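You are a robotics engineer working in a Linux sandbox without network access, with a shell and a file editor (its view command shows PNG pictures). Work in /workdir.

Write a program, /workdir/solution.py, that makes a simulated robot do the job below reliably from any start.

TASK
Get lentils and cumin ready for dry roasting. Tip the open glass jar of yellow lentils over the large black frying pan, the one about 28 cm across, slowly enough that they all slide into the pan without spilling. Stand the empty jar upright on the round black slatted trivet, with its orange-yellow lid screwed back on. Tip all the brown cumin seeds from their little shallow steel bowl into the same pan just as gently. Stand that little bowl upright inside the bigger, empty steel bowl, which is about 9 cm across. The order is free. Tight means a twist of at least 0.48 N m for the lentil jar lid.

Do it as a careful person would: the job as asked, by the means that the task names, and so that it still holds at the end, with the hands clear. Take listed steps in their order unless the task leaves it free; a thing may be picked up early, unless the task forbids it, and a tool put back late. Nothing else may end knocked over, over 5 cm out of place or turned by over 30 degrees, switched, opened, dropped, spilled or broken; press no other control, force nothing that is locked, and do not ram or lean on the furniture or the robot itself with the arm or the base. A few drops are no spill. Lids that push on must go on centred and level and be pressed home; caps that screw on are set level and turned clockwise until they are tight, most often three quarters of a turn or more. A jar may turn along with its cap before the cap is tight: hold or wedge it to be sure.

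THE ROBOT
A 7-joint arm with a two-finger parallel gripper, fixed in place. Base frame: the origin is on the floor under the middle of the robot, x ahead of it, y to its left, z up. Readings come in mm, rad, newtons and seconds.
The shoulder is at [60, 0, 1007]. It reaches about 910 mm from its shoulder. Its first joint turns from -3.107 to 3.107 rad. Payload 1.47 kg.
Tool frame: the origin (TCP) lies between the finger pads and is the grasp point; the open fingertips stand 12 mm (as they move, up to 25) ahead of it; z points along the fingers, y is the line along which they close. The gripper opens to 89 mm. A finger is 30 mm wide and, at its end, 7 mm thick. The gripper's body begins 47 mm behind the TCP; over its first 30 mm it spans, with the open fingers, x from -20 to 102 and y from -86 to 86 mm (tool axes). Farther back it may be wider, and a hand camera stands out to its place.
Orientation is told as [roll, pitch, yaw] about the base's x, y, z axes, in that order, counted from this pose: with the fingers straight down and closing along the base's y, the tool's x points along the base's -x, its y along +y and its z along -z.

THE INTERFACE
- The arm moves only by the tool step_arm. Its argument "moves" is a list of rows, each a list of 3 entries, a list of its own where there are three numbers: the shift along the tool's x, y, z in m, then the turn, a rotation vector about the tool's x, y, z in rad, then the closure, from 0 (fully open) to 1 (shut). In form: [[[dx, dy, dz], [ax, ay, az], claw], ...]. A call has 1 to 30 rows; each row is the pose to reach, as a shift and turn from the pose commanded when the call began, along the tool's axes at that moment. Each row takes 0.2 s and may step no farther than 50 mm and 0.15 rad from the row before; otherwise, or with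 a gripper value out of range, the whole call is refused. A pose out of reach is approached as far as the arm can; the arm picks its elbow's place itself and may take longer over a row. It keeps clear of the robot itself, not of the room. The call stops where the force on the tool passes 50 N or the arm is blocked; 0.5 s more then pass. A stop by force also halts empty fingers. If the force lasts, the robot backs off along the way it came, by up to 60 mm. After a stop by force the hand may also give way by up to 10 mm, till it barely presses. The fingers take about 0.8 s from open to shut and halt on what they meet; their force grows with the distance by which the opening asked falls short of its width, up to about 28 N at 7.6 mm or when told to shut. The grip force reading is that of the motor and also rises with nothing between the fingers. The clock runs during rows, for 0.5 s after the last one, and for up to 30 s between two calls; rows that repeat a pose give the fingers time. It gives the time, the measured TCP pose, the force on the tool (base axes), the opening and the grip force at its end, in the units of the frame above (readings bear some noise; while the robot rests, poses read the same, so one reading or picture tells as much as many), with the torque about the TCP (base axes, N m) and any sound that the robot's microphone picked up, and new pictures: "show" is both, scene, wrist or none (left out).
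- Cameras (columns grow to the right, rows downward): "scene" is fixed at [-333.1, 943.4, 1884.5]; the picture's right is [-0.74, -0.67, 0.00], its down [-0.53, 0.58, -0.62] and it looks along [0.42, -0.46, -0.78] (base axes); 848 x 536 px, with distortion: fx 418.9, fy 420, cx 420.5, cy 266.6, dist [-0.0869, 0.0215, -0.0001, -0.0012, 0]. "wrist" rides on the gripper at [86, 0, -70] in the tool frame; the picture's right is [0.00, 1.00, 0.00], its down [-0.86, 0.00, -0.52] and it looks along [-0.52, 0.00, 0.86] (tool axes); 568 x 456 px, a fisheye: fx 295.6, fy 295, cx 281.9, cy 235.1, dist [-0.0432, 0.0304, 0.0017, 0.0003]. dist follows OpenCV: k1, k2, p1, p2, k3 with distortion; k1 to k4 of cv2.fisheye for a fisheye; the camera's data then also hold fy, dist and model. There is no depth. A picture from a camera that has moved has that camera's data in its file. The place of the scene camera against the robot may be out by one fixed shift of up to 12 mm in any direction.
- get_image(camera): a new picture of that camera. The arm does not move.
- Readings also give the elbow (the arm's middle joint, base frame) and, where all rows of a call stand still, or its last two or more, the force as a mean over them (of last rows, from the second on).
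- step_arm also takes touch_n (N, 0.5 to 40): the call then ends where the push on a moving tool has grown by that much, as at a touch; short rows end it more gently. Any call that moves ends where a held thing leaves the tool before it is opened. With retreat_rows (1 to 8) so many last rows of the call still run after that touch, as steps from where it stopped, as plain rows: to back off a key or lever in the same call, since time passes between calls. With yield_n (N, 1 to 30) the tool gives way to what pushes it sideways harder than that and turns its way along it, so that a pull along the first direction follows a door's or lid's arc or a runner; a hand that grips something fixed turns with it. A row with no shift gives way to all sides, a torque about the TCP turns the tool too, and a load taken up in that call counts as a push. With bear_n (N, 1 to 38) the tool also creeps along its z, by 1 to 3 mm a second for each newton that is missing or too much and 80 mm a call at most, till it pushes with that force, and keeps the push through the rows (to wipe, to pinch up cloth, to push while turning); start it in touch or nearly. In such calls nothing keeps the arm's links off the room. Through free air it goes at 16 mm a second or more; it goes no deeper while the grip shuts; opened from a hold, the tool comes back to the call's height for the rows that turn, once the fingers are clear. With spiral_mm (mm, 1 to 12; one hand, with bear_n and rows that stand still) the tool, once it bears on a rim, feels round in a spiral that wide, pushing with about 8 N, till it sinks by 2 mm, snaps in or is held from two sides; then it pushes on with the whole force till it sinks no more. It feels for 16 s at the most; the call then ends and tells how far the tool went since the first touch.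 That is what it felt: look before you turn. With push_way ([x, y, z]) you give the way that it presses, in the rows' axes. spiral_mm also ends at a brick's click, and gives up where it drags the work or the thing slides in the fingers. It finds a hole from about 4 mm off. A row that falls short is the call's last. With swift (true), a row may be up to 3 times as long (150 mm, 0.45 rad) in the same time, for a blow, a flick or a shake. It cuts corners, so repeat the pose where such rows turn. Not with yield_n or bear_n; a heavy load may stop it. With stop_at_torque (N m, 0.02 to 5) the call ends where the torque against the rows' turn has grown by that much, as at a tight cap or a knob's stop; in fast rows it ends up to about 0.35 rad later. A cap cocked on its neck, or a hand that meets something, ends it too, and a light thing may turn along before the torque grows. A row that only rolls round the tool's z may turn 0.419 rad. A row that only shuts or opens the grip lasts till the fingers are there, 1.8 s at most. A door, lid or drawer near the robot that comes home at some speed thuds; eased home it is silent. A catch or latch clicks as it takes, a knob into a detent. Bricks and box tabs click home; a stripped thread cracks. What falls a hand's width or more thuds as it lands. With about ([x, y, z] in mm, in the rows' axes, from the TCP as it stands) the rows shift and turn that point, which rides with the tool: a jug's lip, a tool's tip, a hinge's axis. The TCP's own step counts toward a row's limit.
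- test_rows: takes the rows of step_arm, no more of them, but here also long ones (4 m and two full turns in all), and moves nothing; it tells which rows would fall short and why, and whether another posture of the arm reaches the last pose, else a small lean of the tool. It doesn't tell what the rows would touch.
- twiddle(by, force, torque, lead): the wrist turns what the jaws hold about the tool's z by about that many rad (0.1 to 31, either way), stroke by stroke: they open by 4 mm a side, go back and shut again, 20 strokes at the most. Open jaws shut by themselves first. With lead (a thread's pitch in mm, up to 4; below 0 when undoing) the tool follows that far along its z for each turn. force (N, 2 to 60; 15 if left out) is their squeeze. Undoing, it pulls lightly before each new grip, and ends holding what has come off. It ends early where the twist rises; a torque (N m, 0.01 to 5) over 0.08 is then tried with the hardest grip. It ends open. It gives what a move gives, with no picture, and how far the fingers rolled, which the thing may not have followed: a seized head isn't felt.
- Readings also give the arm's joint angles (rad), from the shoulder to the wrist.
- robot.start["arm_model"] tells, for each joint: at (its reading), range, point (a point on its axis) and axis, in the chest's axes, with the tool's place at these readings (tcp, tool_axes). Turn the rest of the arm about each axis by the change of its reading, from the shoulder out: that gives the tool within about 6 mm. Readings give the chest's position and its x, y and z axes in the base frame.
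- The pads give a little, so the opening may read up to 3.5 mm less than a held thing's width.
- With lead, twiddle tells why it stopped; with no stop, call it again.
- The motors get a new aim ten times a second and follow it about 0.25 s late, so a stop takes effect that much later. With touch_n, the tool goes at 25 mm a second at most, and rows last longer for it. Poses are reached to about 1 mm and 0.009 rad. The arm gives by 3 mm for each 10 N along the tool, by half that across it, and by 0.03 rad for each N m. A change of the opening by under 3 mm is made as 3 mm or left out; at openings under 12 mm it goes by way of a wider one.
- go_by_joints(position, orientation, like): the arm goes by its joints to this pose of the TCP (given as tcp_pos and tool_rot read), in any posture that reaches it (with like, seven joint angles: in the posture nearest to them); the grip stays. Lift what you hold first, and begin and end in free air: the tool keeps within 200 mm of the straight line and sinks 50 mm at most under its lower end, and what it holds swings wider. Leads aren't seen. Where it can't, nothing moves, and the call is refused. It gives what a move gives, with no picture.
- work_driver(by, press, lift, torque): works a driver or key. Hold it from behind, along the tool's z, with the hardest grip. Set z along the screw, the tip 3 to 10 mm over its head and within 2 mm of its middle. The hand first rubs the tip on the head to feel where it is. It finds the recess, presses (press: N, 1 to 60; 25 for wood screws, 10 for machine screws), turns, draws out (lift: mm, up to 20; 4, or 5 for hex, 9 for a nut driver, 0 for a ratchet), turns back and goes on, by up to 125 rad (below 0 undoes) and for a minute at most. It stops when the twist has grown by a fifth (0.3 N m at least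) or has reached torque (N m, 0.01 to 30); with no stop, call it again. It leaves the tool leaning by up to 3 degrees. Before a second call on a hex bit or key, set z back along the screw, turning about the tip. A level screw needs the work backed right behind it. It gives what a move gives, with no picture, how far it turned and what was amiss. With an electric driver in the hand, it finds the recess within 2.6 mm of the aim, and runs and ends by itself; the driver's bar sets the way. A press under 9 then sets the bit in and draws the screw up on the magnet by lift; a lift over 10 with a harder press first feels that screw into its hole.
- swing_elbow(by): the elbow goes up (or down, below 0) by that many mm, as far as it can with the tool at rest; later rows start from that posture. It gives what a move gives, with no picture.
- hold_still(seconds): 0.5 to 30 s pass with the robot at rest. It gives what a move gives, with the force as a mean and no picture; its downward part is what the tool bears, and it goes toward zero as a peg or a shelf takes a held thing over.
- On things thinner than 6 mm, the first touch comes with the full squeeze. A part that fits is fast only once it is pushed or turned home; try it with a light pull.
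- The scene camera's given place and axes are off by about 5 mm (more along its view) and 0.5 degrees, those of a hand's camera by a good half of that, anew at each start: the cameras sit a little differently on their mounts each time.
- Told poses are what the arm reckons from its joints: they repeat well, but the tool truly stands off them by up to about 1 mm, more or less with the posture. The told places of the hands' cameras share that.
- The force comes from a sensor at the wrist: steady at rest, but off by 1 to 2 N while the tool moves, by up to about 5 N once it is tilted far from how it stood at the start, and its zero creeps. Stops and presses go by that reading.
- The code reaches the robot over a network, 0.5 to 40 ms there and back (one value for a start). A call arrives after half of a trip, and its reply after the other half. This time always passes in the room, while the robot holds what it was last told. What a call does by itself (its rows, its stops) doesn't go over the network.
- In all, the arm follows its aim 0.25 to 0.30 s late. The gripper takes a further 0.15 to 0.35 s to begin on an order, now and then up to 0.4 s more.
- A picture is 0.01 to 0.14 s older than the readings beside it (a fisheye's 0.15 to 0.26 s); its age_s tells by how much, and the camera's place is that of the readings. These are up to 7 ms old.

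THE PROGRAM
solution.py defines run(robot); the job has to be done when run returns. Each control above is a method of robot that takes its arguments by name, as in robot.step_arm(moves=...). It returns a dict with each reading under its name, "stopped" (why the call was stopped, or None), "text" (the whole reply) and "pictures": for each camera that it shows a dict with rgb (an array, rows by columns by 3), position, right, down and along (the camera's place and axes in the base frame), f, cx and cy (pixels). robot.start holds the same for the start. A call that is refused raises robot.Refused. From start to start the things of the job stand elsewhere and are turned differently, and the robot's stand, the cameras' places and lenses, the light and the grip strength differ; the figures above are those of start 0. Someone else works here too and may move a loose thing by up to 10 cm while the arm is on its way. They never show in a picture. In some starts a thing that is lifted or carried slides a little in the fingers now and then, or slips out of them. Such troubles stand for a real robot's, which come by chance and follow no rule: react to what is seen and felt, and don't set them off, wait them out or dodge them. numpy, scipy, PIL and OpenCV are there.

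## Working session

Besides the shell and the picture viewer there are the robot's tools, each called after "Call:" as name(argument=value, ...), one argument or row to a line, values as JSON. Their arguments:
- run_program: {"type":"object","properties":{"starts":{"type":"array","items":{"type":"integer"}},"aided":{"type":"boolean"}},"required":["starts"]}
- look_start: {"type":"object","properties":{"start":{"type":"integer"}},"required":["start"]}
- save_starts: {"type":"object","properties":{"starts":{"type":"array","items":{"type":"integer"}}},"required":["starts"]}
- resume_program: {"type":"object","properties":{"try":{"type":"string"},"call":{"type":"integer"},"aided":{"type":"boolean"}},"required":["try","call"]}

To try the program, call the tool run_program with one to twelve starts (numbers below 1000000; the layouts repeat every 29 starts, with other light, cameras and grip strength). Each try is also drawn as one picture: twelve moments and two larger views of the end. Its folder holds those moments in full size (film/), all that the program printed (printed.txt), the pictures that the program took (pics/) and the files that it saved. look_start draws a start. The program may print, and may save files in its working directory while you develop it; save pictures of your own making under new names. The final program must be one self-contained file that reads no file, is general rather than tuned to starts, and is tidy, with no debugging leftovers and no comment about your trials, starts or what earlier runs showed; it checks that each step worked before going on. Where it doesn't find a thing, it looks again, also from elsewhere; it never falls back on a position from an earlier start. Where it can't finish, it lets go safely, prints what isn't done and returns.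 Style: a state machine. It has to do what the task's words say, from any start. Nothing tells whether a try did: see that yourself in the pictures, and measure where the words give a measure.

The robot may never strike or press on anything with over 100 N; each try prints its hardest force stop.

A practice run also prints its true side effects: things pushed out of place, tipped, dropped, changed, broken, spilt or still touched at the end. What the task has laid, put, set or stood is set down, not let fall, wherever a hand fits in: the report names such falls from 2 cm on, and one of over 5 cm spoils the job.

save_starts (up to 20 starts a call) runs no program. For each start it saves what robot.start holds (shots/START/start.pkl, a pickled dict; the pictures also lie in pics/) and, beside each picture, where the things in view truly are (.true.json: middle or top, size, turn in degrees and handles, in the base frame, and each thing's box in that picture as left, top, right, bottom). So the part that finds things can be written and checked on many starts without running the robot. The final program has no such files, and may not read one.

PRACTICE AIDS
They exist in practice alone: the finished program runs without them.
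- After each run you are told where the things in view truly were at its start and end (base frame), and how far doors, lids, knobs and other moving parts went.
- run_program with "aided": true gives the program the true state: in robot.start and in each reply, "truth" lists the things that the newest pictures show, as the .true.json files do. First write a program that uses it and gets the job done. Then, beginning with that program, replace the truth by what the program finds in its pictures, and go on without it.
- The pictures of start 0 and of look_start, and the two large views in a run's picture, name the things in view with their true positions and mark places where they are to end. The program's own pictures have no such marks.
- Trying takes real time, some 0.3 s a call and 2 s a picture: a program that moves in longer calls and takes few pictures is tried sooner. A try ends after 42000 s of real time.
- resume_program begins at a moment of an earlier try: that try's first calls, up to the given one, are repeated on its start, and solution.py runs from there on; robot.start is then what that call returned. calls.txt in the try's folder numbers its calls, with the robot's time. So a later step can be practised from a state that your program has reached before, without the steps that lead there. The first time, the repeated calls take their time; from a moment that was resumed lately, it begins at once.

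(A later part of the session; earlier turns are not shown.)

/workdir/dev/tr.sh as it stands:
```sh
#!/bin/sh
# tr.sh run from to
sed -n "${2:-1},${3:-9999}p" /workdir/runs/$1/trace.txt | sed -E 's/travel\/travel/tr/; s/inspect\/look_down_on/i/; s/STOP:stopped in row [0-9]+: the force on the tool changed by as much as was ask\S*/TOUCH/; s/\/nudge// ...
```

```bash
cd /workdir; f(){ grep -n "$2" runs/$1/trace.txt | head -1 | cut -d: -f1; }; r=027_start3; n=$(f $r stand_jar/lift); dev/tr.sh $r $n $((n+105)) | sed -E 's/ F\[[^]]*\] T\S+//' | grep -v "set_gap.*| $\|i/tr/go.*| $\|touch_down.*| $\|rise.*| $" | cut -c1-210
```

```text
127 256s stand_jar/lift/go [362.7,401.5,1041.5] g77.5 q[1.3,-0.2,-0.4,2.1,-0.1,0.8,0.1]   | jar [364,404,1006] y-127 t0; lid [365,404,1064] y34 t0
128 257s stand_jar/find/i/tr/rise [363.1,401.8,1089.4] g77.5 q[1.3,-0.2,-0.4,2.0,-0.1,1.0,0.1]   | jar [365,404,1054] y-127 t0; lid [365,404,1112] y34 t0
129 262s stand_jar/find/i/tr/go [511.2,81.8,1091.3] g77.5 q[1.0,-0.4,-0.6,2.1,-0.4,1.0,0.3]   | jar [514,82,1056] y-170 t0; lid [514,82,1114] y-9 t0
130 look stand_jar/find/i/look 
131 264s stand_jar/tr/go [594.8,97.4,1091.2] g77.5 q[1.0,-0.1,-0.8,1.9,-0.1,1.0,0.1]   | jar [598,98,1056] y-170 t0; lid [598,98,1113] y-9 t0
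132 265s stand_jar/set_down/go [594.7,97.2,1049.2] g77.5 q[1.0,-0.1,-0.8,2.0,-0.1,0.9,0.0]   | jar [598,98,1014] y-170 t0; lid [598,98,1071] y-9 t0
134 269s stand_jar/set_down/touch_down [594.8,97.2,1030.2] g77.5 q[1.0,-0.0,-0.8,2.0,-0.1,0.8,0.0] TOUCH  | jar [598,98,995] y-170 t0; lid [598,97,1052] y-9 t0
137 274s stand_jar/set_down/let_go/go [585.1,95.0,1104.7] g88.5 q[1.0,-0.1,-0.8,1.9,-0.1,1.0,0.1]   | 
140 look stand_jar/i/look 
142 look empty_bowl/find/i/look 
144 284s empty_bowl/empty/take/travel/unfold [226.1,524.6,1140.1] g88.5 q[1.2,-0.3,0.0,2.3,0.0,0.3,-0.0]   | 
145 284s empty_bowl/empty/take/tr/go [226.4,524.5,1090.3] g88.5 q[1.2,-0.2,0.0,2.4,0.0,0.1,-0.0]   | 
146 286s empty_bowl/empty/take/tr/go [226.2,524.7,1005.2] g88.5 q[1.3,-0.1,0.0,2.5,0.1,-0.1,-0.0]   | 
147 look empty_bowl/empty/take/look 
149 291s empty_bowl/empty/take/go [226.3,524.7,946.6] g73.7 q[1.3,0.0,-0.1,2.5,-0.0,-0.3,0.0]   | 
151 294s empty_bowl/empty/take [226.2,524.7,946.9] g61.6 q[1.3,0.0,-0.1,2.5,0.0,-0.3,-0.0]   | 
152 295s empty_bowl/empty/lift/go [226.5,524.2,976.0] g61.6 q[1.3,-0.0,-0.1,2.5,-0.2,-0.2,0.1]   | cumin [229,534,955] y50 t0
153 297s empty_bowl/empty/pour/tr/rise [225.4,524.7,1026.0] g27.7 q[1.2,-0.1,0.1,2.5,0.1,-0.1,-0.0] STOP:stopped in row 3: the held thing left the tool; the commanded pose is   | cumin [264,527,926
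154 300s empty_bowl/empty/pour/tr/go [11.8,567.1,1080.2] g0.0 q[1.5,-0.2,0.2,2.3,0.2,0.1,-0.1]   | 
159 307s empty_bowl/find/i/travel/unfold [211.8,479.1,1139.6] g88.9 q[1.2,-0.2,0.1,1.9,0.0,1.1,-0.0]   | 
161 look empty_bowl/find/i/look 
163 look empty_bowl/find/i/look 
165 314s empty_bowl/empty/take/travel/unfold [261.8,517.1,1139.6] g88.9 q[1.1,-0.3,0.1,2.2,0.1,0.3,-0.0]   | 
166 315s empty_bowl/empty/take/tr/go [261.4,517.5,1090.5] g88.9 q[1.1,-0.2,0.1,2.4,0.1,0.1,-0.0]   | 
167 317s empty_bowl/empty/take/tr/go [261.4,517.2,1005.7] g88.9 q[1.1,-0.1,0.1,2.5,0.1,-0.1,-0.1]   | 
168 look empty_bowl/empty/take/look 
170 321s empty_bowl/empty/take/go [261.2,516.8,946.3] g73.7 q[1.1,0.1,0.1,2.5,0.1,-0.3,-0.1]   | 
172 324s empty_bowl/empty/take [261.2,516.8,946.3] g60.0 q[1.1,0.1,0.1,2.5,0.1,-0.3,-0.1]   | 
173 326s empty_bowl/empty/lift/go [260.8,516.9,976.3] g60.0 q[1.1,-0.0,0.1,2.5,0.0,-0.2,-0.0]   | cumin [264,526,956] y55 t1
174 327s empty_bowl/empty/pour/tr/rise [260.7,517.4,1025.5] g60.0 q[1.4,-0.1,-0.2,2.4,-0.2,-0.1,0.2]   | cumin [264,527,1005] y55 t0
175 330s empty_bowl/empty/pour/tr/go [12.8,566.4,1080.2] g59.7 q[1.7,-0.2,-0.1,2.3,-0.0,0.1,0.0]   | cumin [13,576,1059] y81 t4
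176 333s empty_bowl/empty/pour/go [11.9,567.7,1080.0] g59.7 q[1.8,-0.2,-0.2,2.3,-0.1,0.1,-0.5]   | cumin [17,578,1060] y101 t27
177 look empty_bowl/empty/pour/look 
178 336s empty_bowl/empty/pour/go [6.1,631.1,1065.0] g59.7 q[1.7,0.3,-0.0,2.3,-0.0,-0.8,-0.5]   | cumin [11,651,1053] y102 t43
179 340s empty_bowl/empty/pour/go [5.7,632.1,1055.2] g59.7 q[1.8,0.3,-0.1,2.3,-0.0,-0.9,-1.1]   | cumin [15,654,1049] y125 t70
180 347s empty_bowl/empty/pour/go [6.2,631.6,1054.9] g59.3 q[1.9,0.3,-0.3,2.3,-0.1,-0.9,-1.8]   | cumin [16,656,1059] y138 t108
181 353s empty_bowl/empty/pour/go [5.7,631.7,1054.8] g59.3 q[2.0,0.4,-0.4,2.3,-0.1,-1.0,-2.4]   | cumin [9,656,1066] y133 t133
182 355s empty_bowl/empty/pour/go [6.4,631.6,1055.4] g59.3 q[2.0,0.4,-0.4,2.3,-0.1,-1.0,-2.4]   | 
183 361s empty_bowl/empty/pour/go [5.6,631.7,1079.6] g58.9 q[1.6,0.0,0.0,2.1,-0.0,0.1,-0.0]   | cumin [7,641,1056] y81 t12
184 365s empty_bowl/empty/stand_at/tr/go [261.4,486.8,1025.0] g58.5 q[1.2,-0.2,-0.1,2.5,-0.0,-0.1,0.0]   | cumin [266,494,999] y53 t15
185 367s empty_bowl/empty/stand_at/set_down/go [262.1,486.9,966.2] g58.5 q[1.1,-0.1,0.1,2.6,-0.0,-0.3,0.0]   | cumin [267,494,941] y52 t15
187 370s empty_bowl/empty/stand_at/set_down/touch_down [261.8,487.1,956.4] g58.5 q[1.1,-0.0,0.1,2.6,0.0,-0.3,0.0] TOUCH  | cumin [267,494,931] y52 t15
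189 372s empty_bowl/empty/stand_at/set_down/let_go/set_gap [261.7,487.1,955.4] g74.5 q[1.1,-0.0,0.1,2.6,0.0,-0.3,-0.0]   | cumin [267,493,926] y52 t0
190 375s empty_bowl/empty/stand_at/set_down/let_go/go [261.9,486.9,1015.8] g74.5 q[1.2,-0.2,-0.1,2.6,-0.1,-0.1,0.1]   | 
193 379s empty_bowl/find/i/travel/unfold [243.4,442.6,1140.1] g88.9 q[1.1,-0.3,0.0,1.9,0.0,1.1,-0.0]   | 
195 look empty_bowl/find/i/look 
197 look nest_bowl/find/i/look 
199 look nest_bowl/find/i/look 
200 387s nest_bowl/take/tr/go [294.5,485.8,1089.0] g88.9 q[1.1,0.2,0.0,1.4,-0.0,1.5,-0.0]   | 
201 388s nest_bowl/take/tr/go [295.0,485.9,1012.9] g88.9 q[1.1,0.2,0.0,1.7,-0.0,1.3,-0.0]   | 
202 look nest_bowl/take/look 
204 394s nest_bowl/take/go [295.1,485.6,953.0] g24.3 q[1.1,0.2,0.1,1.8,-0.0,1.1,-0.0]   | 
205 395s nest_bowl/take/set_gap [295.0,486.3,954.2] g8.7 q[1.1,0.2,0.1,1.8,-0.0,1.1,-0.0]   | cumin [271,496,926] y45 t1
206 396s nest_bowl/take [295.1,486.2,954.2] g8.7 q[1.1,0.2,0.1,1.8,-0.0,1.1,-0.0]   | 
207 398s nest_bowl/lift/go [295.0,485.1,983.0] g8.0 q[1.1,0.2,0.1,1.7,-0.0,1.2,-0.0]   | cumin [272,494,951] y45 t10
208 399s nest_bowl/find/i/tr/rise [295.6,485.9,1089.7] g8.0 q[1.1,0.2,0.1,1.4,-0.0,1.5,-0.0]   | cumin [273,495,1058] y45 t10
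209 403s nest_bowl/find/i/tr/go [108.1,332.8,1088.9] g8.0 q[1.3,-0.8,0.1,2.4,0.1,1.1,-0.1]   | cumin [85,347,1059] y58 t22
210 look nest_bowl/find/i/look 
211 405s nest_bowl/tr/go [140.4,416.0,1091.2] g8.0 q[1.2,-0.2,0.1,1.9,0.0,1.4,-0.1]   | cumin [116,419,1060] y60 t10
212 406s nest_bowl/tr/go [140.6,414.2,1014.5] g8.0 q[1.2,-0.2,0.2,2.1,0.0,1.2,-0.1]   | cumin [116,417,983] y60 t10
213 407s nest_bowl/set_down/go [140.3,416.0,984.2] g8.0 q[1.2,-0.2,0.2,2.2,0.0,1.1,-0.1]   | cumin [116,419,953] y60 t10
215 411s nest_bowl/set_down/touch_down [140.1,415.8,964.9] g8.0 q[1.2,-0.1,0.2,2.2,0.0,1.1,-0.1] TOUCH  | cumin [116,419,933] y60 t10
217 414s nest_bowl/set_down/let_go/set_gap [140.2,416.0,963.7] g11.8 q[1.2,-0.1,0.2,2.2,0.0,1.1,-0.1]   | cumin [117,419,932] y61 t5; steel [122,419,935] y73 t0
218 416s nest_bowl/set_down/let_go/go [140.2,415.9,1023.3] g11.8 q[1.2,-0.2,0.2,2.1,0.0,1.3,-0.1]   | cumin [118,421,988] y57 t11; steel [123,421,992] y70 t5
219 418s nest_bowl/set_down/let_go/set_gap [140.2,416.0,1023.5] g88.9 q[1.2,-0.2,0.2,2.1,0.0,1.3,-0.1]   | cumin [157,416,1001] y57 t12; steel [161,416,1004] y69 t5
220 419s nest_bowl/i/tr/rise [140.0,415.6,1090.1] g88.9 q[1.2,-0.2,0.2,1.9,0.0,1.4,-0.1]   | cumin [156,415,1067] y57 t12; steel [161,415,1071] y69 t5
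221 421s nest_bowl/i/tr/go [111.5,362.8,1093.4] g88.9 q[1.2,-0.7,0.1,2.4,0.1,1.1,-0.1]   | cumin [129,370,1073] y54 t23; steel [134,369,1076] y68 t20
222 look nest_bowl/i/look 
225 424s nest_bowl/find/i/tr/go [111.5,361.0,1089.8] g88.9 q[1.2,-0.7,0.1,2.4,0.1,1.1,-0.1]   | cumin [129,369,1069] y54 t23; steel [134,367,1072] y68 t20
226 look nest_bowl/find/i/look 
227 426s nest_bowl/find/sweep/tr/go [19.6,471.2,1231.0] g88.9 q[1.3,-0.4,0.3,1.9,0.2,1.1,-0.1]   | cumin [35,481,1211] y76 t34; steel [41,480,1214] y90 t32
228 look nest_bowl/find/sweep/look 
229 429s nest_bowl/find/sweep/tr/go [330.9,387.7,1231.2] g88.9 q[1.0,-0.4,-0.0,1.9,-0.0,1.1,-0.0]   | cumin [349,385,1212] y37 t34; steel [353,381,1214] y50 t32
230 look nest_bowl/find/sweep/look 
231 432s nest_bowl/find/sweep/tr/go [516.5,122.3,1229.3] g88.9 q[0.6,-0.4,-0.3,1.9,-0.2,1.1,0.1]   | cumin [529,108,1209] y-4 t34; steel [529,103,1212] y10 t32
232 look nest_bowl/find/sweep/look 
```

View /workdir/runs/027_start3/film.png

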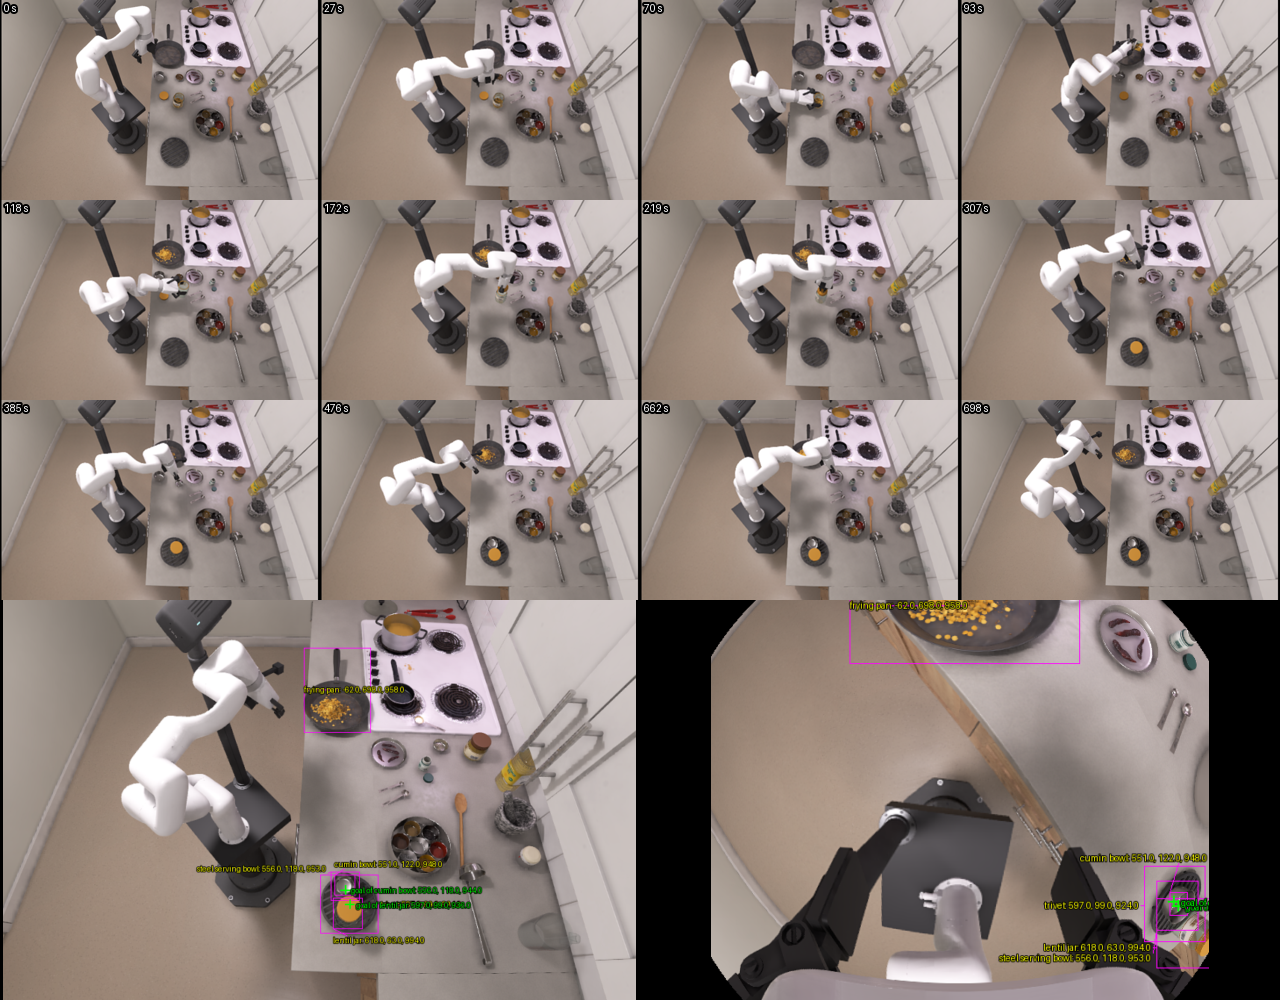

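```bash
cd /workdir; f(){ grep -n "$2" runs/$1/trace.txt | head -1 | cut -d: -f1; }; r=027_start4; n=$(f $r empty_bowl); dev/tr.sh $r $n $((n+100)) | sed -E 's/ F\[[^]]*\] T\S+//' | grep -v "set_gap.*| $\|i/tr/go.*| $\|touch_down.*| $\|rise.*| $\| look \|pour/go" | cut -c1-230 | head -44; r=027_start1;  n=$(f $r empty_bowl); dev/tr.sh $r $n $((n+60)) | grep -v "set_gap.*| $\|i/tr/go.*| $\|touch_down.*| $\|rise.*| $\| look " | sed -E 's/ F\[[^]]*\] T\S+//' | cut -c1-200 | head -24
```

```text
260 439s empty_bowl/empty/take/travel/unfold [345.2,444.9,1140.4] g88.7 q[1.0,-0.4,0.0,2.3,0.0,0.3,-0.0]   | 
261 440s empty_bowl/empty/take/tr/go [345.4,445.3,1089.1] g88.7 q[1.0,-0.3,0.0,2.4,0.0,0.1,-0.0]   | 
262 442s empty_bowl/empty/take/tr/go [344.9,445.6,1006.4] g88.7 q[1.0,-0.2,-0.0,2.6,0.1,-0.1,-0.1]   | 
265 446s empty_bowl/empty/take/go [344.7,445.5,945.4] g73.7 q[1.0,-0.0,0.0,2.6,0.0,-0.3,-0.0]   | 
267 449s empty_bowl/empty/take [344.7,445.6,945.7] g62.1 q[1.0,-0.0,0.0,2.6,0.0,-0.3,-0.0]   | 
268 451s empty_bowl/empty/lift/go [345.5,445.5,976.0] g62.1 q[1.0,-0.1,-0.0,2.6,-0.1,-0.2,0.0]   | cumin [350,454,956] y-153 t0
269 452s empty_bowl/empty/pour/tr/rise [344.2,445.8,1026.5] g62.1 q[1.0,-0.2,-0.0,2.5,-0.0,-0.1,0.0]   | cumin [349,454,1006] y-154 t0
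270 457s empty_bowl/empty/pour/tr/go [42.9,601.8,1079.0] g62.1 q[1.4,-0.1,0.2,2.2,0.1,0.1,-0.1]   | cumin [42,611,1059] y-119 t0
279 492s empty_bowl/empty/stand_at/tr/go [339.6,432.6,1023.1] g62.1 q[1.3,-0.3,-0.4,2.5,-0.8,-0.0,0.7]   | cumin [345,441,1003] y-154 t0
280 493s empty_bowl/empty/stand_at/set_down/go [340.2,432.4,965.5] g62.1 q[0.2,-0.1,0.6,2.6,-0.7,-0.3,0.6]   | cumin [345,441,946] y-154 t0
282 498s empty_bowl/empty/stand_at/set_down/touch_down [340.3,432.9,945.7] g62.1 q[0.0,-0.1,0.9,2.6,-0.3,-0.3,0.3] TOUCH  | cumin [345,441,926] y-154 t0
285 502s empty_bowl/empty/stand_at/set_down/let_go/go [340.9,431.9,1004.9] g73.7 q[1.2,-0.2,-0.4,2.5,-1.0,-0.1,0.8]   | 
288 507s empty_bowl/find/i/travel/unfold [313.8,392.7,1139.7] g88.4 q[1.0,-0.3,0.0,2.0,0.0,1.1,-0.0]   | 
295 514s nest_bowl/take/tr/go [367.2,424.5,1090.0] g88.4 q[0.9,0.2,0.0,1.5,-0.0,1.5,-0.0]   | 
296 516s nest_bowl/take/tr/go [367.5,424.3,1012.2] g88.4 q[0.9,0.2,0.0,1.7,-0.0,1.3,-0.0]   | 
299 521s nest_bowl/take/go [367.2,424.6,952.7] g23.5 q[0.9,0.2,0.0,1.8,-0.0,1.1,-0.0]   | cumin [266,386,926] y-148 t0
301 523s nest_bowl/take [367.3,425.1,952.9] g0.0 q[0.9,0.2,0.0,1.8,-0.0,1.1,-0.0]   | 
311 539s nest_bowl/find/sweep/tr/go [18.6,470.3,1231.0] g88.7 q[1.2,-0.4,0.3,1.9,0.2,1.1,-0.1]   | 
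313 542s nest_bowl/find/sweep/tr/go [330.7,387.1,1230.5] g88.7 q[0.9,-0.4,0.0,1.9,0.0,1.1,-0.0]   | 
315 545s nest_bowl/find/sweep/tr/go [515.3,121.6,1232.3] g88.7 q[0.6,-0.4,-0.3,1.9,-0.2,1.1,0.1]   | 
317 548s nest_bowl/find/sweep/tr/go [487.3,-199.9,1229.9] g88.7 q[0.3,-0.4,-0.5,1.9,-0.3,1.2,0.2]   | 
321 556s nest_bowl/find/search/i/tr/go [-22.0,253.6,1089.5] g88.7 q[1.5,-1.1,0.2,2.6,0.3,1.3,-0.3]  ["out of reach,approached as far as the arm can: row 9 (row 9: the arm would meet the robot's bod
330 567s nest_bowl/find/sweep/tr/go [18.3,470.2,1230.4] g88.7 q[1.3,-0.4,0.3,1.9,0.2,1.1,-0.1]   | 
332 570s nest_bowl/find/sweep/tr/go [331.0,387.2,1231.0] g88.7 q[0.9,-0.4,0.0,1.9,0.0,1.1,-0.0]   | 
334 574s nest_bowl/find/sweep/tr/go [515.8,121.3,1230.0] g88.7 q[0.7,-0.4,-0.3,1.9,-0.2,1.1,0.1]   | 
336 577s nest_bowl/find/sweep/tr/go [486.3,-198.8,1231.1] g88.7 q[0.3,-0.5,-0.5,1.9,-0.3,1.2,0.3]   | 
340 585s nest_bowl/find/search/i/tr/go [-21.1,252.8,1090.6] g88.7 q[1.5,-1.1,0.2,2.6,0.2,1.3,-0.3]  ["out of reach,approached as far as the arm can: row 9 (row 9: the arm would meet the robot's bod
349 596s nest_bowl/find/sweep/tr/go [18.4,470.4,1230.7] g88.7 q[1.3,-0.4,0.3,1.9,0.2,1.1,-0.1]   | 
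351 599s nest_bowl/find/sweep/tr/go [331.1,385.9,1231.2] g88.7 q[1.0,-0.4,-0.0,1.9,-0.0,1.1,0.0]   | 
353 603s nest_bowl/find/sweep/tr/go [515.8,121.8,1229.9] g88.7 q[0.7,-0.4,-0.3,1.9,-0.2,1.1,0.1]   | 
355 606s nest_bowl/find/sweep/tr/go [488.1,-199.6,1231.2] g88.7 q[0.3,-0.5,-0.5,1.8,-0.4,1.2,0.3]   | 
592 989s empty_bowl/shift/take/tr/go [512.6,-27.7,1089.9] g88.8 q[0.4,-0.1,-0.5,1.8,-0.0,1.4,-1.5]   | 
593 991s empty_bowl/shift/take/tr/go [512.8,-27.2,1002.1] g88.8 q[0.4,-0.1,-0.5,2.0,-0.0,1.2,-1.5]   | 
596 996s empty_bowl/shift/take/go [513.0,-28.7,942.0] g73.6 q[0.4,-0.0,-0.5,2.1,-0.0,1.0,-1.6]   | 
598 999s empty_bowl/shift/take [513.1,-28.6,942.4] g61.2 q[0.4,-0.0,-0.5,2.1,-0.0,1.0,-1.6]   | 
599 1000s empty_bowl/shift/lift/go [512.7,-28.6,954.0] g61.2 q[0.4,-0.0,-0.5,2.1,-0.0,1.1,-1.6]   | cumin [513,-29,938] y-146 t0
600 1002s empty_bowl/shift/stand_at/tr/go [520.1,10.2,953.8] g61.2 q[0.4,-0.0,-0.4,2.1,-0.0,1.1,-1.6]   | cumin [520,10,937] y-141 t0
601 1003s empty_bowl/shift/stand_at/set_down/go [519.9,10.0,953.8] g61.2 q[0.4,-0.0,-0.4,2.1,-0.0,1.0,-1.6]   | 
603 1006s empty_bowl/shift/stand_at/set_down/touch_down [520.2,10.1,942.7] g61.2 q[0.4,-0.0,-0.4,2.1,0.0,1.0,-1.6] TOUCH  | cumin [520,10,926] y-141 t1
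606 1010s empty_bowl/shift/stand_at/set_down/let_go/go [519.5,10.1,1001.9] g73.6 q[0.4,-0.1,-0.4,2.0,-0.0,1.2,-1.5]   | 
612 1021s empty_bowl/empty/take/travel/unfold [511.6,10.5,1139.9] g88.8 q[0.0,-0.7,-0.0,2.5,0.0,0.4,-0.0]   | 
613 1022s empty_bowl/empty/take/tr/go [511.8,10.4,1090.5] g88.8 q[0.0,-0.6,-0.0,2.7,0.0,0.2,-0.0]   | 
614 1024s empty_bowl/empty/take/tr/go [511.5,10.9,1005.1] g88.8 q[0.0,-0.5,0.0,2.8,0.0,-0.1,0.0]   | 
617 1029s empty_bowl/empty/take/go [511.6,11.0,946.3] g73.6 q[0.0,-0.3,0.0,2.9,0.0,-0.3,0.0]   | 
618 1030s empty_bowl/empty/take/set_gap [511.5,10.9,946.5] g60.8 q[0.0,-0.3,0.0,2.9,0.0,-0.3,-0.0]   | cumin [520,12,926] y-139 t0
619 1032s empty_bowl/empty/take [511.5,10.9,946.5] g60.8 q[0.0,-0.3,0.0,2.9,0.0,-0.3,0.0]   | 
620 1033s empty_bowl/empty/lift/go [511.4,10.6,976.9] g60.8 q[0.0,-0.4,-0.0,2.8,-0.0,-0.2,0.0]   | cumin [520,12,956] y-139 t1
621 1034s empty_bowl/empty/pour/tr/rise [512.0,10.3,1025.8] g60.8 q[0.0,-0.5,0.0,2.8,-0.0,-0.0,0.0]   | cumin [521,11,1005] y-139 t0
622 1040s empty_bowl/empty/pour/tr/go [456.7,445.3,1079.7] g60.4 q[0.7,-0.1,0.2,2.2,0.1,0.1,-0.1]   | cumin [461,452,1059] y-89 t1
623 1043s empty_bowl/empty/pour/go [458.2,445.2,1080.6] g60.4 q[0.7,-0.1,0.1,2.2,0.1,0.1,-0.6]   | cumin [467,449,1061] y-72 t22
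625 1045s empty_bowl/empty/pour/go [501.1,493.4,1064.6] g60.4 q[0.6,0.3,0.2,2.2,0.0,-0.8,-0.6]   | cumin [516,504,1052] y-76 t40
626 1050s empty_bowl/empty/pour/go [501.4,493.6,1054.8] g60.4 q[0.8,0.4,0.1,2.2,-0.0,-0.9,-1.2]   | cumin [520,502,1048] y-76 t65
627 1056s empty_bowl/empty/pour/go [501.3,493.8,1054.8] g60.4 q[0.9,0.4,-0.1,2.2,-0.0,-0.9,-1.8]   | cumin [521,503,1056] y-104 t99
628 1063s empty_bowl/empty/pour/go [500.4,494.1,1055.6] g60.4 q[1.1,0.4,-0.3,2.2,-0.1,-0.9,-2.5]   | cumin [517,507,1063] y-166 t126
629 1064s empty_bowl/empty/pour/go [501.4,493.6,1054.4] g60.4 q[1.1,0.4,-0.3,2.2,-0.1,-0.9,-2.5]   | 
```

```bash
cd /workdir; ls; wc dev/*.py; sed -n 1,440p dev/main.py
```

```text
dev
pics
runs
shots
solution.py
start0
view
   81   435  4250 dev/arm.py
   93   292  5366 dev/base.py
   29   102  1570 dev/clear.py
   11    33   516 dev/data.py
   22    53  1127 dev/e1.py
   19    44   862 dev/e10.py
   23    76  1464 dev/e11.py
    9    31   494 dev/e12.py
   11    49   806 dev/e13.py
   18    76  1203 dev/e14.py
   15    36   823 dev/e15.py
   35   103  1865 dev/e16.py
   24    61  1386 dev/e17.py
   26    70  1400 dev/e2.py
   24   101  1688 dev/e3.py
   13    49   833 dev/e4.py
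   20    55  1026 dev/e5.py
   20    49   856 dev/e6.py
    8    19   310 dev/e7.py
   21    56  1110 dev/e8.py
   16    42   778 dev/e9.py
   38   197  2555 dev/hook.py
   13    57   786 dev/layout.py
   22    73  1161 dev/lk.py
  887  4303 38330 dev/main.py
   12    40   588 dev/mont.py
   16    55   761 dev/reach.py
  112   661  6318 dev/sight.py
   13    59   616 dev/t1.py
   23    78  1189 dev/t2.py
   25   116  1500 dev/t3.py
   23    91  1285 dev/t4.py
   27    77  1327 dev/t5.py
   11    85  1002 dev/t6.py
   20    62  1050 dev/t7.py
   29    73  1512 dev/x1.py
   20    51  1280 dev/x2.py
 1829  7910 90993 total
"""Tips the lentils and the cumin into the frying pan and puts the jar and the little bowl away.

Lengths are in mm and angles in rad. A "height" is counted from the counter top.
Every thing of the job is round, so the wrist camera finds it as a level circle of known size.
"""
from dataclasses import dataclass, replace

import cv2
import numpy as np
from scipy import ndimage
from scipy.optimize import least_squares
from scipy.spatial.transform import Rotation

rad = np.radians
UP = np.array([0., 0., 1.])
TOOL_ZERO = np.diag([-1., 1., -1.])     # the tool's axes at roll = pitch = yaw = 0
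SHOULDER = np.array([60., 0.])
CAMERA = np.array([86., 0., -70.])      # in the tool's axes
OPEN = 89.
COUNTER = 915.
TRAVEL = 175.                           # at this height the fingers pass over everything
SIDE_REACH = 440.                       # nearer than this the arm cannot fold for a side grip
TIGHT = 0.48                            # N m
PRESS = 46.                             # N, just under the arm's force stop
MAX_TRIES = 6


class Setback(Exception):
    """A step did not work out; its state is begun afresh."""


# ---------------------------------------------------------------- geometry

def turn(vector):
    return Rotation.from_rotvec(vector).as_matrix()


def turn_vector(matrix):
    return Rotation.from_matrix(matrix).as_rotvec()


def heading(azimuth):
    return np.array([np.cos(azimuth), np.sin(azimuth), 0.])


def bearing(point):
    return np.arctan2(point[1] - SHOULDER[1], point[0] - SHOULDER[0])


def apart(a, b):
    return np.linalg.norm(np.asarray(a)[..., :2] - np.asarray(b)[..., :2], axis=-1)


def reach(point):
    return apart(point, SHOULDER)


def at(place, height):
    return np.array([place[0], place[1], COUNTER + height])


def polar(azimuth, distance, height=0.):
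    return at(SHOULDER, height) + distance * heading(azimuth)


SPOKES = np.array([heading(a) for a in np.linspace(0, 2 * np.pi, 96, endpoint=False)])


def rings(place, height, radii):
    """Points on level circles, as [radius, spoke, xyz]; the height may differ by spoke."""
    return at(place, 0) + np.reshape(height, (-1, 1)) * UP + np.reshape(radii, (-1, 1, 1)) * SPOKES


@dataclass(frozen=True)
class Pose:
    """A tool pose. With no lean the fingers point down; they lean out towards the azimuth."""
    point: np.ndarray
    azimuth: float
    lean: float = 0.
    roll: float = 0.

    @property
    def axes(self):
        return (turn([0, 0, self.azimuth]) @ turn([0, -self.lean, 0])
                @ np.diag([1., -1., -1.]) @ turn([0, 0, self.roll]))

    @property
    def height(self):
        return self.point[2] - COUNTER

    def shifted(self, by):
        return replace(self, point=self.point + by)

    def raised_to(self, height):
        return replace(self, point=at(self.point, height))


def facing(place, height, lean=0., roll=0., short=0.):
    """The pose at a place, or that much short of it, with the hand in line with the shoulder."""
    azimuth = bearing(place)
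    return Pose(at(place, height) - short * heading(azimuth), azimuth, lean, roll)


def camera_over(place, height, lean=rad(20), short=0.):
    pose = facing(place, height, lean, short=short)
    return pose.shifted(-pose.axes @ CAMERA)


def between(a, b, step, angle, arc):
    """Rows from one pose to another, in a line or in an arc round the shoulder."""
    swing = abs(b.azimuth - a.azimuth) + abs(b.lean - a.lean) + abs(b.roll - a.roll)
    length = np.linalg.norm(b.point - a.point) * (1.3 if arc else 1)
    poses = []
    for t in np.linspace(0, 1, int(np.ceil(max(length / step, swing / angle, 1))) + 1)[1:]:
        def mix(of):
            return of(a) + t * (of(b) - of(a))
        point = mix(lambda p: p.point)
        if arc:
            point = polar(mix(lambda p: bearing(p.point)), mix(lambda p: reach(p.point)), point[2] - COUNTER)
        poses.append(Pose(point, mix(lambda p: p.azimuth), mix(lambda p: p.lean), mix(lambda p: p.roll)))
    return poses


def fingertip(gap):
    """How far the fingertips stand ahead of the TCP."""
    return 25 - 13 * (gap / OPEN) ** 3


def hand_outline(gap):
    """Points on the outside of fingers, gripper and wrist, in the tool's axes."""
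    half = gap / 2
    slices = np.array([(fingertip(gap), -15, 15, half + 7), (-25, -15, 15, half + 28),
                       (-47, -20, 20, half + 42), (-77, -20, 102, half + 42),
                       (-90, -38, 102, 50), (-170, -45, 45, 50)])
    points = [(x, y * width, z)
              for a, b in zip(slices, slices[1:]) for z, low, high, width in np.linspace(a, b, 5)
              for x in (low, high) for y in np.linspace(-1, 1, 9)]
    return np.array(points + [(-120, y, z) for y in (-45, 0, 45) for z in (-200, -245, -290)])


# ---------------------------------------------------------------- the things

ANY = (-9, 9)
WARM_INSIDE, DARK_INSIDE = (0, -1), (1, 0)


@dataclass(frozen=True)
class Band:
    """A ring of a thing, with its range of log brightness and log warmth against its surround."""
    height: float
    radii: tuple
    bright: tuple = ANY
    warm: tuple = ANY


@dataclass(frozen=True)
class Kind:
    """The size of a thing, and how it looks in one of its conditions."""
    name: str
    radius: float
    height: float
    rim: float                  # radius of the circle that is looked for
    rim_height: float
    edge: tuple                 # how brightness and warmth change outward across that circle
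    bands: tuple
    alone: bool = True          # it has bare counter round it
    base: float = 0.            # height of what it stands on


NEUTRAL = (-0.25, 0.2)
PAN = Kind('frying pan', 140, 50, 138.5, 50, DARK_INSIDE,
           (Band(50, (115, 132), (-9, -0.15), NEUTRAL),), alone=False)
TRIVET = Kind('trivet', 90, 18, 89.3, 18, DARK_INSIDE, (Band(18, (60, 87), (-9, -0.15), NEUTRAL),))
LID = Kind('lid', 34.5, 15, 34, 15, WARM_INSIDE, (Band(15, (5, 31), (-0.6, 9), (0.3, 9)),))
JAR = Kind('jar', 39, 123, 34.5, 106, WARM_INSIDE, (Band(106, (32, 33.5), warm=(0.12, 9)),))
CAPPED_JAR = Kind('jar', 39, 127, 34, 127, WARM_INSIDE, (Band(127, (5, 31), warm=(0.3, 9)),), alone=False)
CUMIN = Kind('little bowl', 31, 22, 29.5, 22, (1, -0.5), (Band(15, (3, 22), (-9, -0.4), (0.2, 0.7)),))
LITTLE_BOWL = Kind('little bowl', 31, 22, 30, 22, DARK_INSIDE, (Band(22, (3, 27), warm=(-0.25, 0.7)),))
STEEL_BOWL = Kind('steel bowl', 44, 40, 43, 40, DARK_INSIDE,
                  (Band(40, (3, 40), warm=NEUTRAL), Band(4, (36.5, 39), bright=(-9, -0.2))))
JAR_ON_TRIVET = replace(CAPPED_JAR, base=TRIVET.height)
NESTED_BOWL = replace(LITTLE_BOWL, base=4, alone=False)


def outline(kind, place, margin=2.):
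    levels = ((0, kind.radius), (0.8 * kind.height, kind.radius), (kind.height, kind.rim))
    return np.vstack([rings(place, kind.base + height, radius + margin)[0] for height, radius in levels])


# ---------------------------------------------------------------- seeing

class View:
    """A wrist picture as log brightness, log warmth (red over blue) and marks of edges."""

    def __init__(self, picture, tcp, tool, gap, mount):
        self.picture = picture
        self.origin = picture['position'] + tool @ mount
        self.axes = np.column_stack([picture['right'], picture['down'], picture['along']])
        log = np.log(cv2.GaussianBlur(picture['rgb'].astype(np.float32), (0, 0), 0.9) + 12)
        colour = np.dstack([log.mean(2), log[..., 0] - log[..., 2]])
        slope = np.sqrt(sum((g ** 2).sum(2) for g in self.slopes(colour)))
        self.layers = np.dstack([colour, slope > max(0.04, 3 * np.median(slope))])
        self.clear = np.zeros(slope.shape, np.uint8)
        cv2.circle(self.clear, (int(picture['cx']), int(picture['cy'])), int(picture['f']), 1, -1)
        self.clear[int(picture['cy'] + 0.58 * picture['f']):] = 0
        half, tip = gap / 2, fingertip(gap) + 2
        finger = ((half - 2, tip), (half + 9, tip), (half - 2, -30), (half + 20, -20))
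        link = ((half, -18), (half + 36, -28), (half + 36, -50), (half / 2, -50))
        for side in (-1, 1):
            for part in (finger, link):
                self.hide(tcp + np.array([(x, side * y, z) for x in (-15, 17) for y, z in part]) @ tool.T)

    @staticmethod
    def slopes(image):
        return [cv2.Sobel(image, cv2.CV_32F, *way, scale=1 / 8) for way in ((1, 0), (0, 1))]

    def pixels(self, points):
        p = self.picture
        local = (points - self.origin) @ self.axes
        side = np.hypot(local[..., 0], local[..., 1]) + 1e-9
        angle = np.arctan2(side, local[..., 2])
        scale = angle * np.polyval([*p['dist'][::-1], 1], np.minimum(angle, 1.3) ** 2) / side
        return (local[..., :2] * scale[..., None] * [p['f'], p['fy']] + [p['cx'], p['cy']]).astype(np.float32)

    def hide(self, points):
        cv2.fillConvexPoly(self.clear, cv2.convexHull(self.pixels(points).astype(np.int32)), 0)

    def sample(self, points):
        """The layers at a 2-D array of points, and which of the points are in view."""
        pixels = self.pixels(points)
        return (cv2.remap(self.layers, pixels, None, cv2.INTER_LINEAR, borderMode=cv2.BORDER_REPLICATE),
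                cv2.remap(self.clear, pixels, None, cv2.INTER_NEAREST) > 0)

    def pixel_size(self, place, height):
        return np.linalg.norm(at(place, height) - self.origin) / self.picture['f']

    def near_side(self, kind, place):
        """The spokes on which the camera sees the thing's outer wall."""
        return SPOKES @ (self.origin - at(place, 0)) > kind.radius

    def circles(self, kind, place, within):
        """Centres of circles like the rim, each with the share of its visible part that is edge."""
        height = kind.base + kind.rim_height
        step = max(self.pixel_size(place, height), kind.rim / 40)
        ticks = np.arange(-within - kind.rim, within + kind.rim, step)
        grid = at(place, height) + np.dstack([*np.meshgrid(ticks, ticks), np.zeros((len(ticks),) * 2)])
        plan, seen = self.sample(grid)
        gx, gy = self.slopes(plan[..., :2])
        weight = seen / ((gx ** 2 + gy ** 2).sum(2) + 0.02 ** 2)
        size = int(kind.rim / step) + 4
        v, u = np.mgrid[-size:size + 1, -size:size + 1]
        ring = np.exp(-0.5 * (np.hypot(u, v) - kind.rim / step) ** 2)
        ring, twice = ring / ring.sum(), 2 * np.arctan2(v, u)

        def gather(image, kernel):
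            return cv2.filter2D(image.astype(np.float32), -1, kernel, borderType=cv2.BORDER_CONSTANT)
        share = (gather((gx ** 2 - gy ** 2).sum(2) * weight, ring * np.cos(twice))
                 + gather(2 * (gx * gy).sum(2) * weight, ring * np.sin(twice)))
        share /= np.maximum(gather(seen, ring), 0.7 if kind.alone else 0.35)
        peaks = (share == ndimage.maximum_filter(share, 7)) & (share > 0.25) & (apart(grid, place) < within)
        return [(share[peaks][k], grid[peaks][k][:2]) for k in np.argsort(-share[peaks])[:12]]

    def surround(self, kind, place):
        height = kind.base + np.where(self.near_side(kind, place), 0, kind.height)
        values, seen = self.sample(rings(place, height, kind.radius + np.arange(8, 26, 2)))
        return values[seen]

    def likeness(self, kind, place):
        """From 0 to 1: how well the colours at a place suit the kind."""
        around = self.surround(kind, place)
        if len(around) < 100:
            return 0.
        score = np.clip(2 - 4 * around[:, 2].mean(), 0.2, 1) if kind.alone else 1.
        for band in kind.bands:
            values, seen = self.sample(rings(place, kind.base + band.height, np.linspace(*band.radii, 6)))
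            if not seen.any():
                return 0.
            contrast = np.median(values[seen], 0) - np.median(around, 0)
            for value, (low, high) in zip(contrast, (band.bright, band.warm)):
                score *= np.clip(1 + min(value - low, high - value) / 0.1, 0.3, 1)
        return score

    def fit(self, kind, place):
        """Centre and radius of the rim, from its edge along the spokes."""
        height, radius = kind.base + kind.rim_height, kind.rim
        for width in np.array([4., 3., 2.]) * max(1, self.pixel_size(place, height)):
            radii = radius + np.linspace(-width, width, 31)
            outer, seen = self.sample(rings(place, height, radii + 0.7))
            step = (outer - self.sample(rings(place, height, radii - 0.7))[0])[..., :2] @ kind.edge
            use = seen.all(0) & (step.max(0) > 0.02) & ~self.near_side(kind, place)
            if use.sum() < 20:
                break
            spokes, found = SPOKES[use, :2], radii[step.argmax(0)][use]
            *shift, radius = least_squares(
                lambda v: np.append(spokes @ v[:2] + v[2] - found, 2 * (v[2] - kind.rim)),
                [0, 0, radius], loss='soft_l1', f_scale=0.4).x
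            place = place + shift
        return place, radius

    def sightings(self, kind, place, within):
        """(score, place) of all that might be the thing, best first."""
        found = [(share * self.likeness(kind, centre), centre)
                 for share, centre in self.circles(kind, place, within)]
        return sorted(found, key=lambda sighting: -sighting[0])

    def locate(self, kind, place, within, sure=0.45):
        found = self.sightings(kind, place, within)
        return self.fit(kind, found[0][1])[0] if found and found[0][0] > sure else None

    def covered(self, kind, place, radius, warmth):
        """The area (mm2) of a vessel's floor that has the warm colour of food."""
        radii = np.arange(0.5, radius)
        values, seen = self.sample(rings(place, 5, radii))
        warm = seen & (values[..., 1] - np.median(self.surround(kind, place)[:, 1]) > warmth)
        return warm.mean(1) @ (2 * np.pi * radii)


# ---------------------------------------------------------------- moving

class Arm:
    def __init__(self, robot):
        self.robot, self.reply = robot, robot.start
        self.claw = 0.
        self.pose = None        # the pose last aimed at

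    @property
    def point(self):
        return np.array(self.reply['tcp_pos'], float)

    @property
    def axes(self):
        return Rotation.from_euler('xyz', self.reply['tool_rot']).as_matrix() @ TOOL_ZERO

    @property
    def height(self):
        return self.point[2] - COUNTER

    @property
    def gap(self):
        return self.reply['finger_gap']

    @property
    def force(self):
        return np.array(self.reply.get('mean force', self.reply['contact_force']))

    @property
    def torque(self):
        return np.array(self.reply['torque'])

    def row(self, shift, rotation):
        """A row of step_arm from a shift and a turn in the base's axes."""
        return [(self.axes.T @ shift / 1000).tolist(), (self.axes.T @ rotation).tolist(), self.claw]

    def unfold(self, pose):
        """Goes to a pose by the joints, with the elbow up and the wrist untwisted."""
        like = [pose.azimuth, 0, 0, 1.6 + 0.7 * pose.lean, 0, 1.5 - 1.7 * pose.lean, pose.roll]
        angles = Rotation.from_matrix(pose.axes @ TOOL_ZERO.T).as_euler('xyz')
        try:
            self.reply = self.robot.go_by_joints(position=pose.point.tolist(), orientation=angles.tolist(),
                                                 like=[float(q) for q in like])
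        except self.robot.Refused:
            return False
        self.pose = pose
        return True

    def follow(self, poses, **options):
        """Runs through the poses; False where the arm stopped or fell short."""
        def miss(pose):
            return np.linalg.norm(pose.point - self.point) + 150 * np.linalg.norm(turn_vector(pose.axes @ self.axes.T))

        for first in range(0, len(poses), 30):
            part = poses[first:first + 30]
            moves = [self.row(pose.point - self.point, turn_vector(pose.axes @ self.axes.T)) for pose in part]
            self.reply = self.robot.step_arm(moves=moves, **options)
            self.pose = part[-1]
            if self.reply['stopped'] or miss(self.pose) > 12:
                self.pose = replace(min(part, key=miss), point=self.point)
                return False
        return True

    def go(self, pose, step=30., angle=0.1, arc=False, rest=0, **options):
        if not self.follow(between(self.pose, pose, step, angle, arc) + [pose] * rest, **options):
            raise Setback(f"the arm did not get there: {self.reply['stopped'] or 'out of reach'}")

    def rise(self, height, step=20.):
        for _ in range(3):
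            if self.height < height - 5:
                self.follow(between(self.pose, self.pose.raised_to(height), step, 0.1, False))

    def travel(self, pose, height=TRAVEL, step=35.):
        """Up, across at that height at least, and down; it ends at rest."""
        self.rise(height)
        if pose.height < height - 2:
            self.go(pose.raised_to(height), step, arc=True)
            self.go(pose, 20., rest=2)
        else:
            self.go(pose, step, arc=True, rest=2)

    def nudge(self, shift=np.zeros(3), rotation=np.zeros(3), rows=1, rest=0, **options):
        """Moves on from the commanded pose, which under load is not the measured one."""
        moves = [self.row(shift * min(k / rows, 1), rotation * min(k / rows, 1)) for k in range(1, rows + rest + 1)]
        self.reply = self.robot.step_arm(moves=moves, **options)
        rolled = turn_vector(self.pose.axes.T @ self.axes)[2]
        self.pose = replace(self.pose, point=self.point, roll=self.pose.roll + rolled)

    def touch_down(self, lowest, force=3.):
        """Sinks till the tool or what it holds bears on something; False if it never does."""
        self.nudge(rest=2)
        free = self.force[2]
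        for _ in range(4):
            self.nudge(UP * (lowest - self.height), rows=int(np.clip((self.height - lowest) / 2, 1, 30)),
                       touch_n=force)
            if not self.reply['stopped']:
                return self.force[2] - free > force / 2
            self.nudge(-UP, rest=2)
            if self.force[2] - free > force / 4:
                return True
        return False

    def set_gap(self, gap):
        self.claw = float(np.clip(1 - gap / OPEN, 0, 1))
        self.nudge()


# ---------------------------------------------------------------- grips

@dataclass(frozen=True)
class Grip:
    """How a thing is taken: the TCP's place against it, the openings and the way in."""
    height: float
    opening: float              # gap on the way in and out
    width: tuple                # gaps that show the thing is held
    lean: float = 0.
    short: float = 0.           # towards the shoulder from the thing's axis
    aside: float = 0.           # along the tool's y
    hover: float = 60.          # the way in begins that much higher
    back: float = 0.            # and that much nearer to the shoulder

    def pose(self, place, base=0., roll=0.):
        pose = facing(place, base + self.height, self.lean, roll, self.short)
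```

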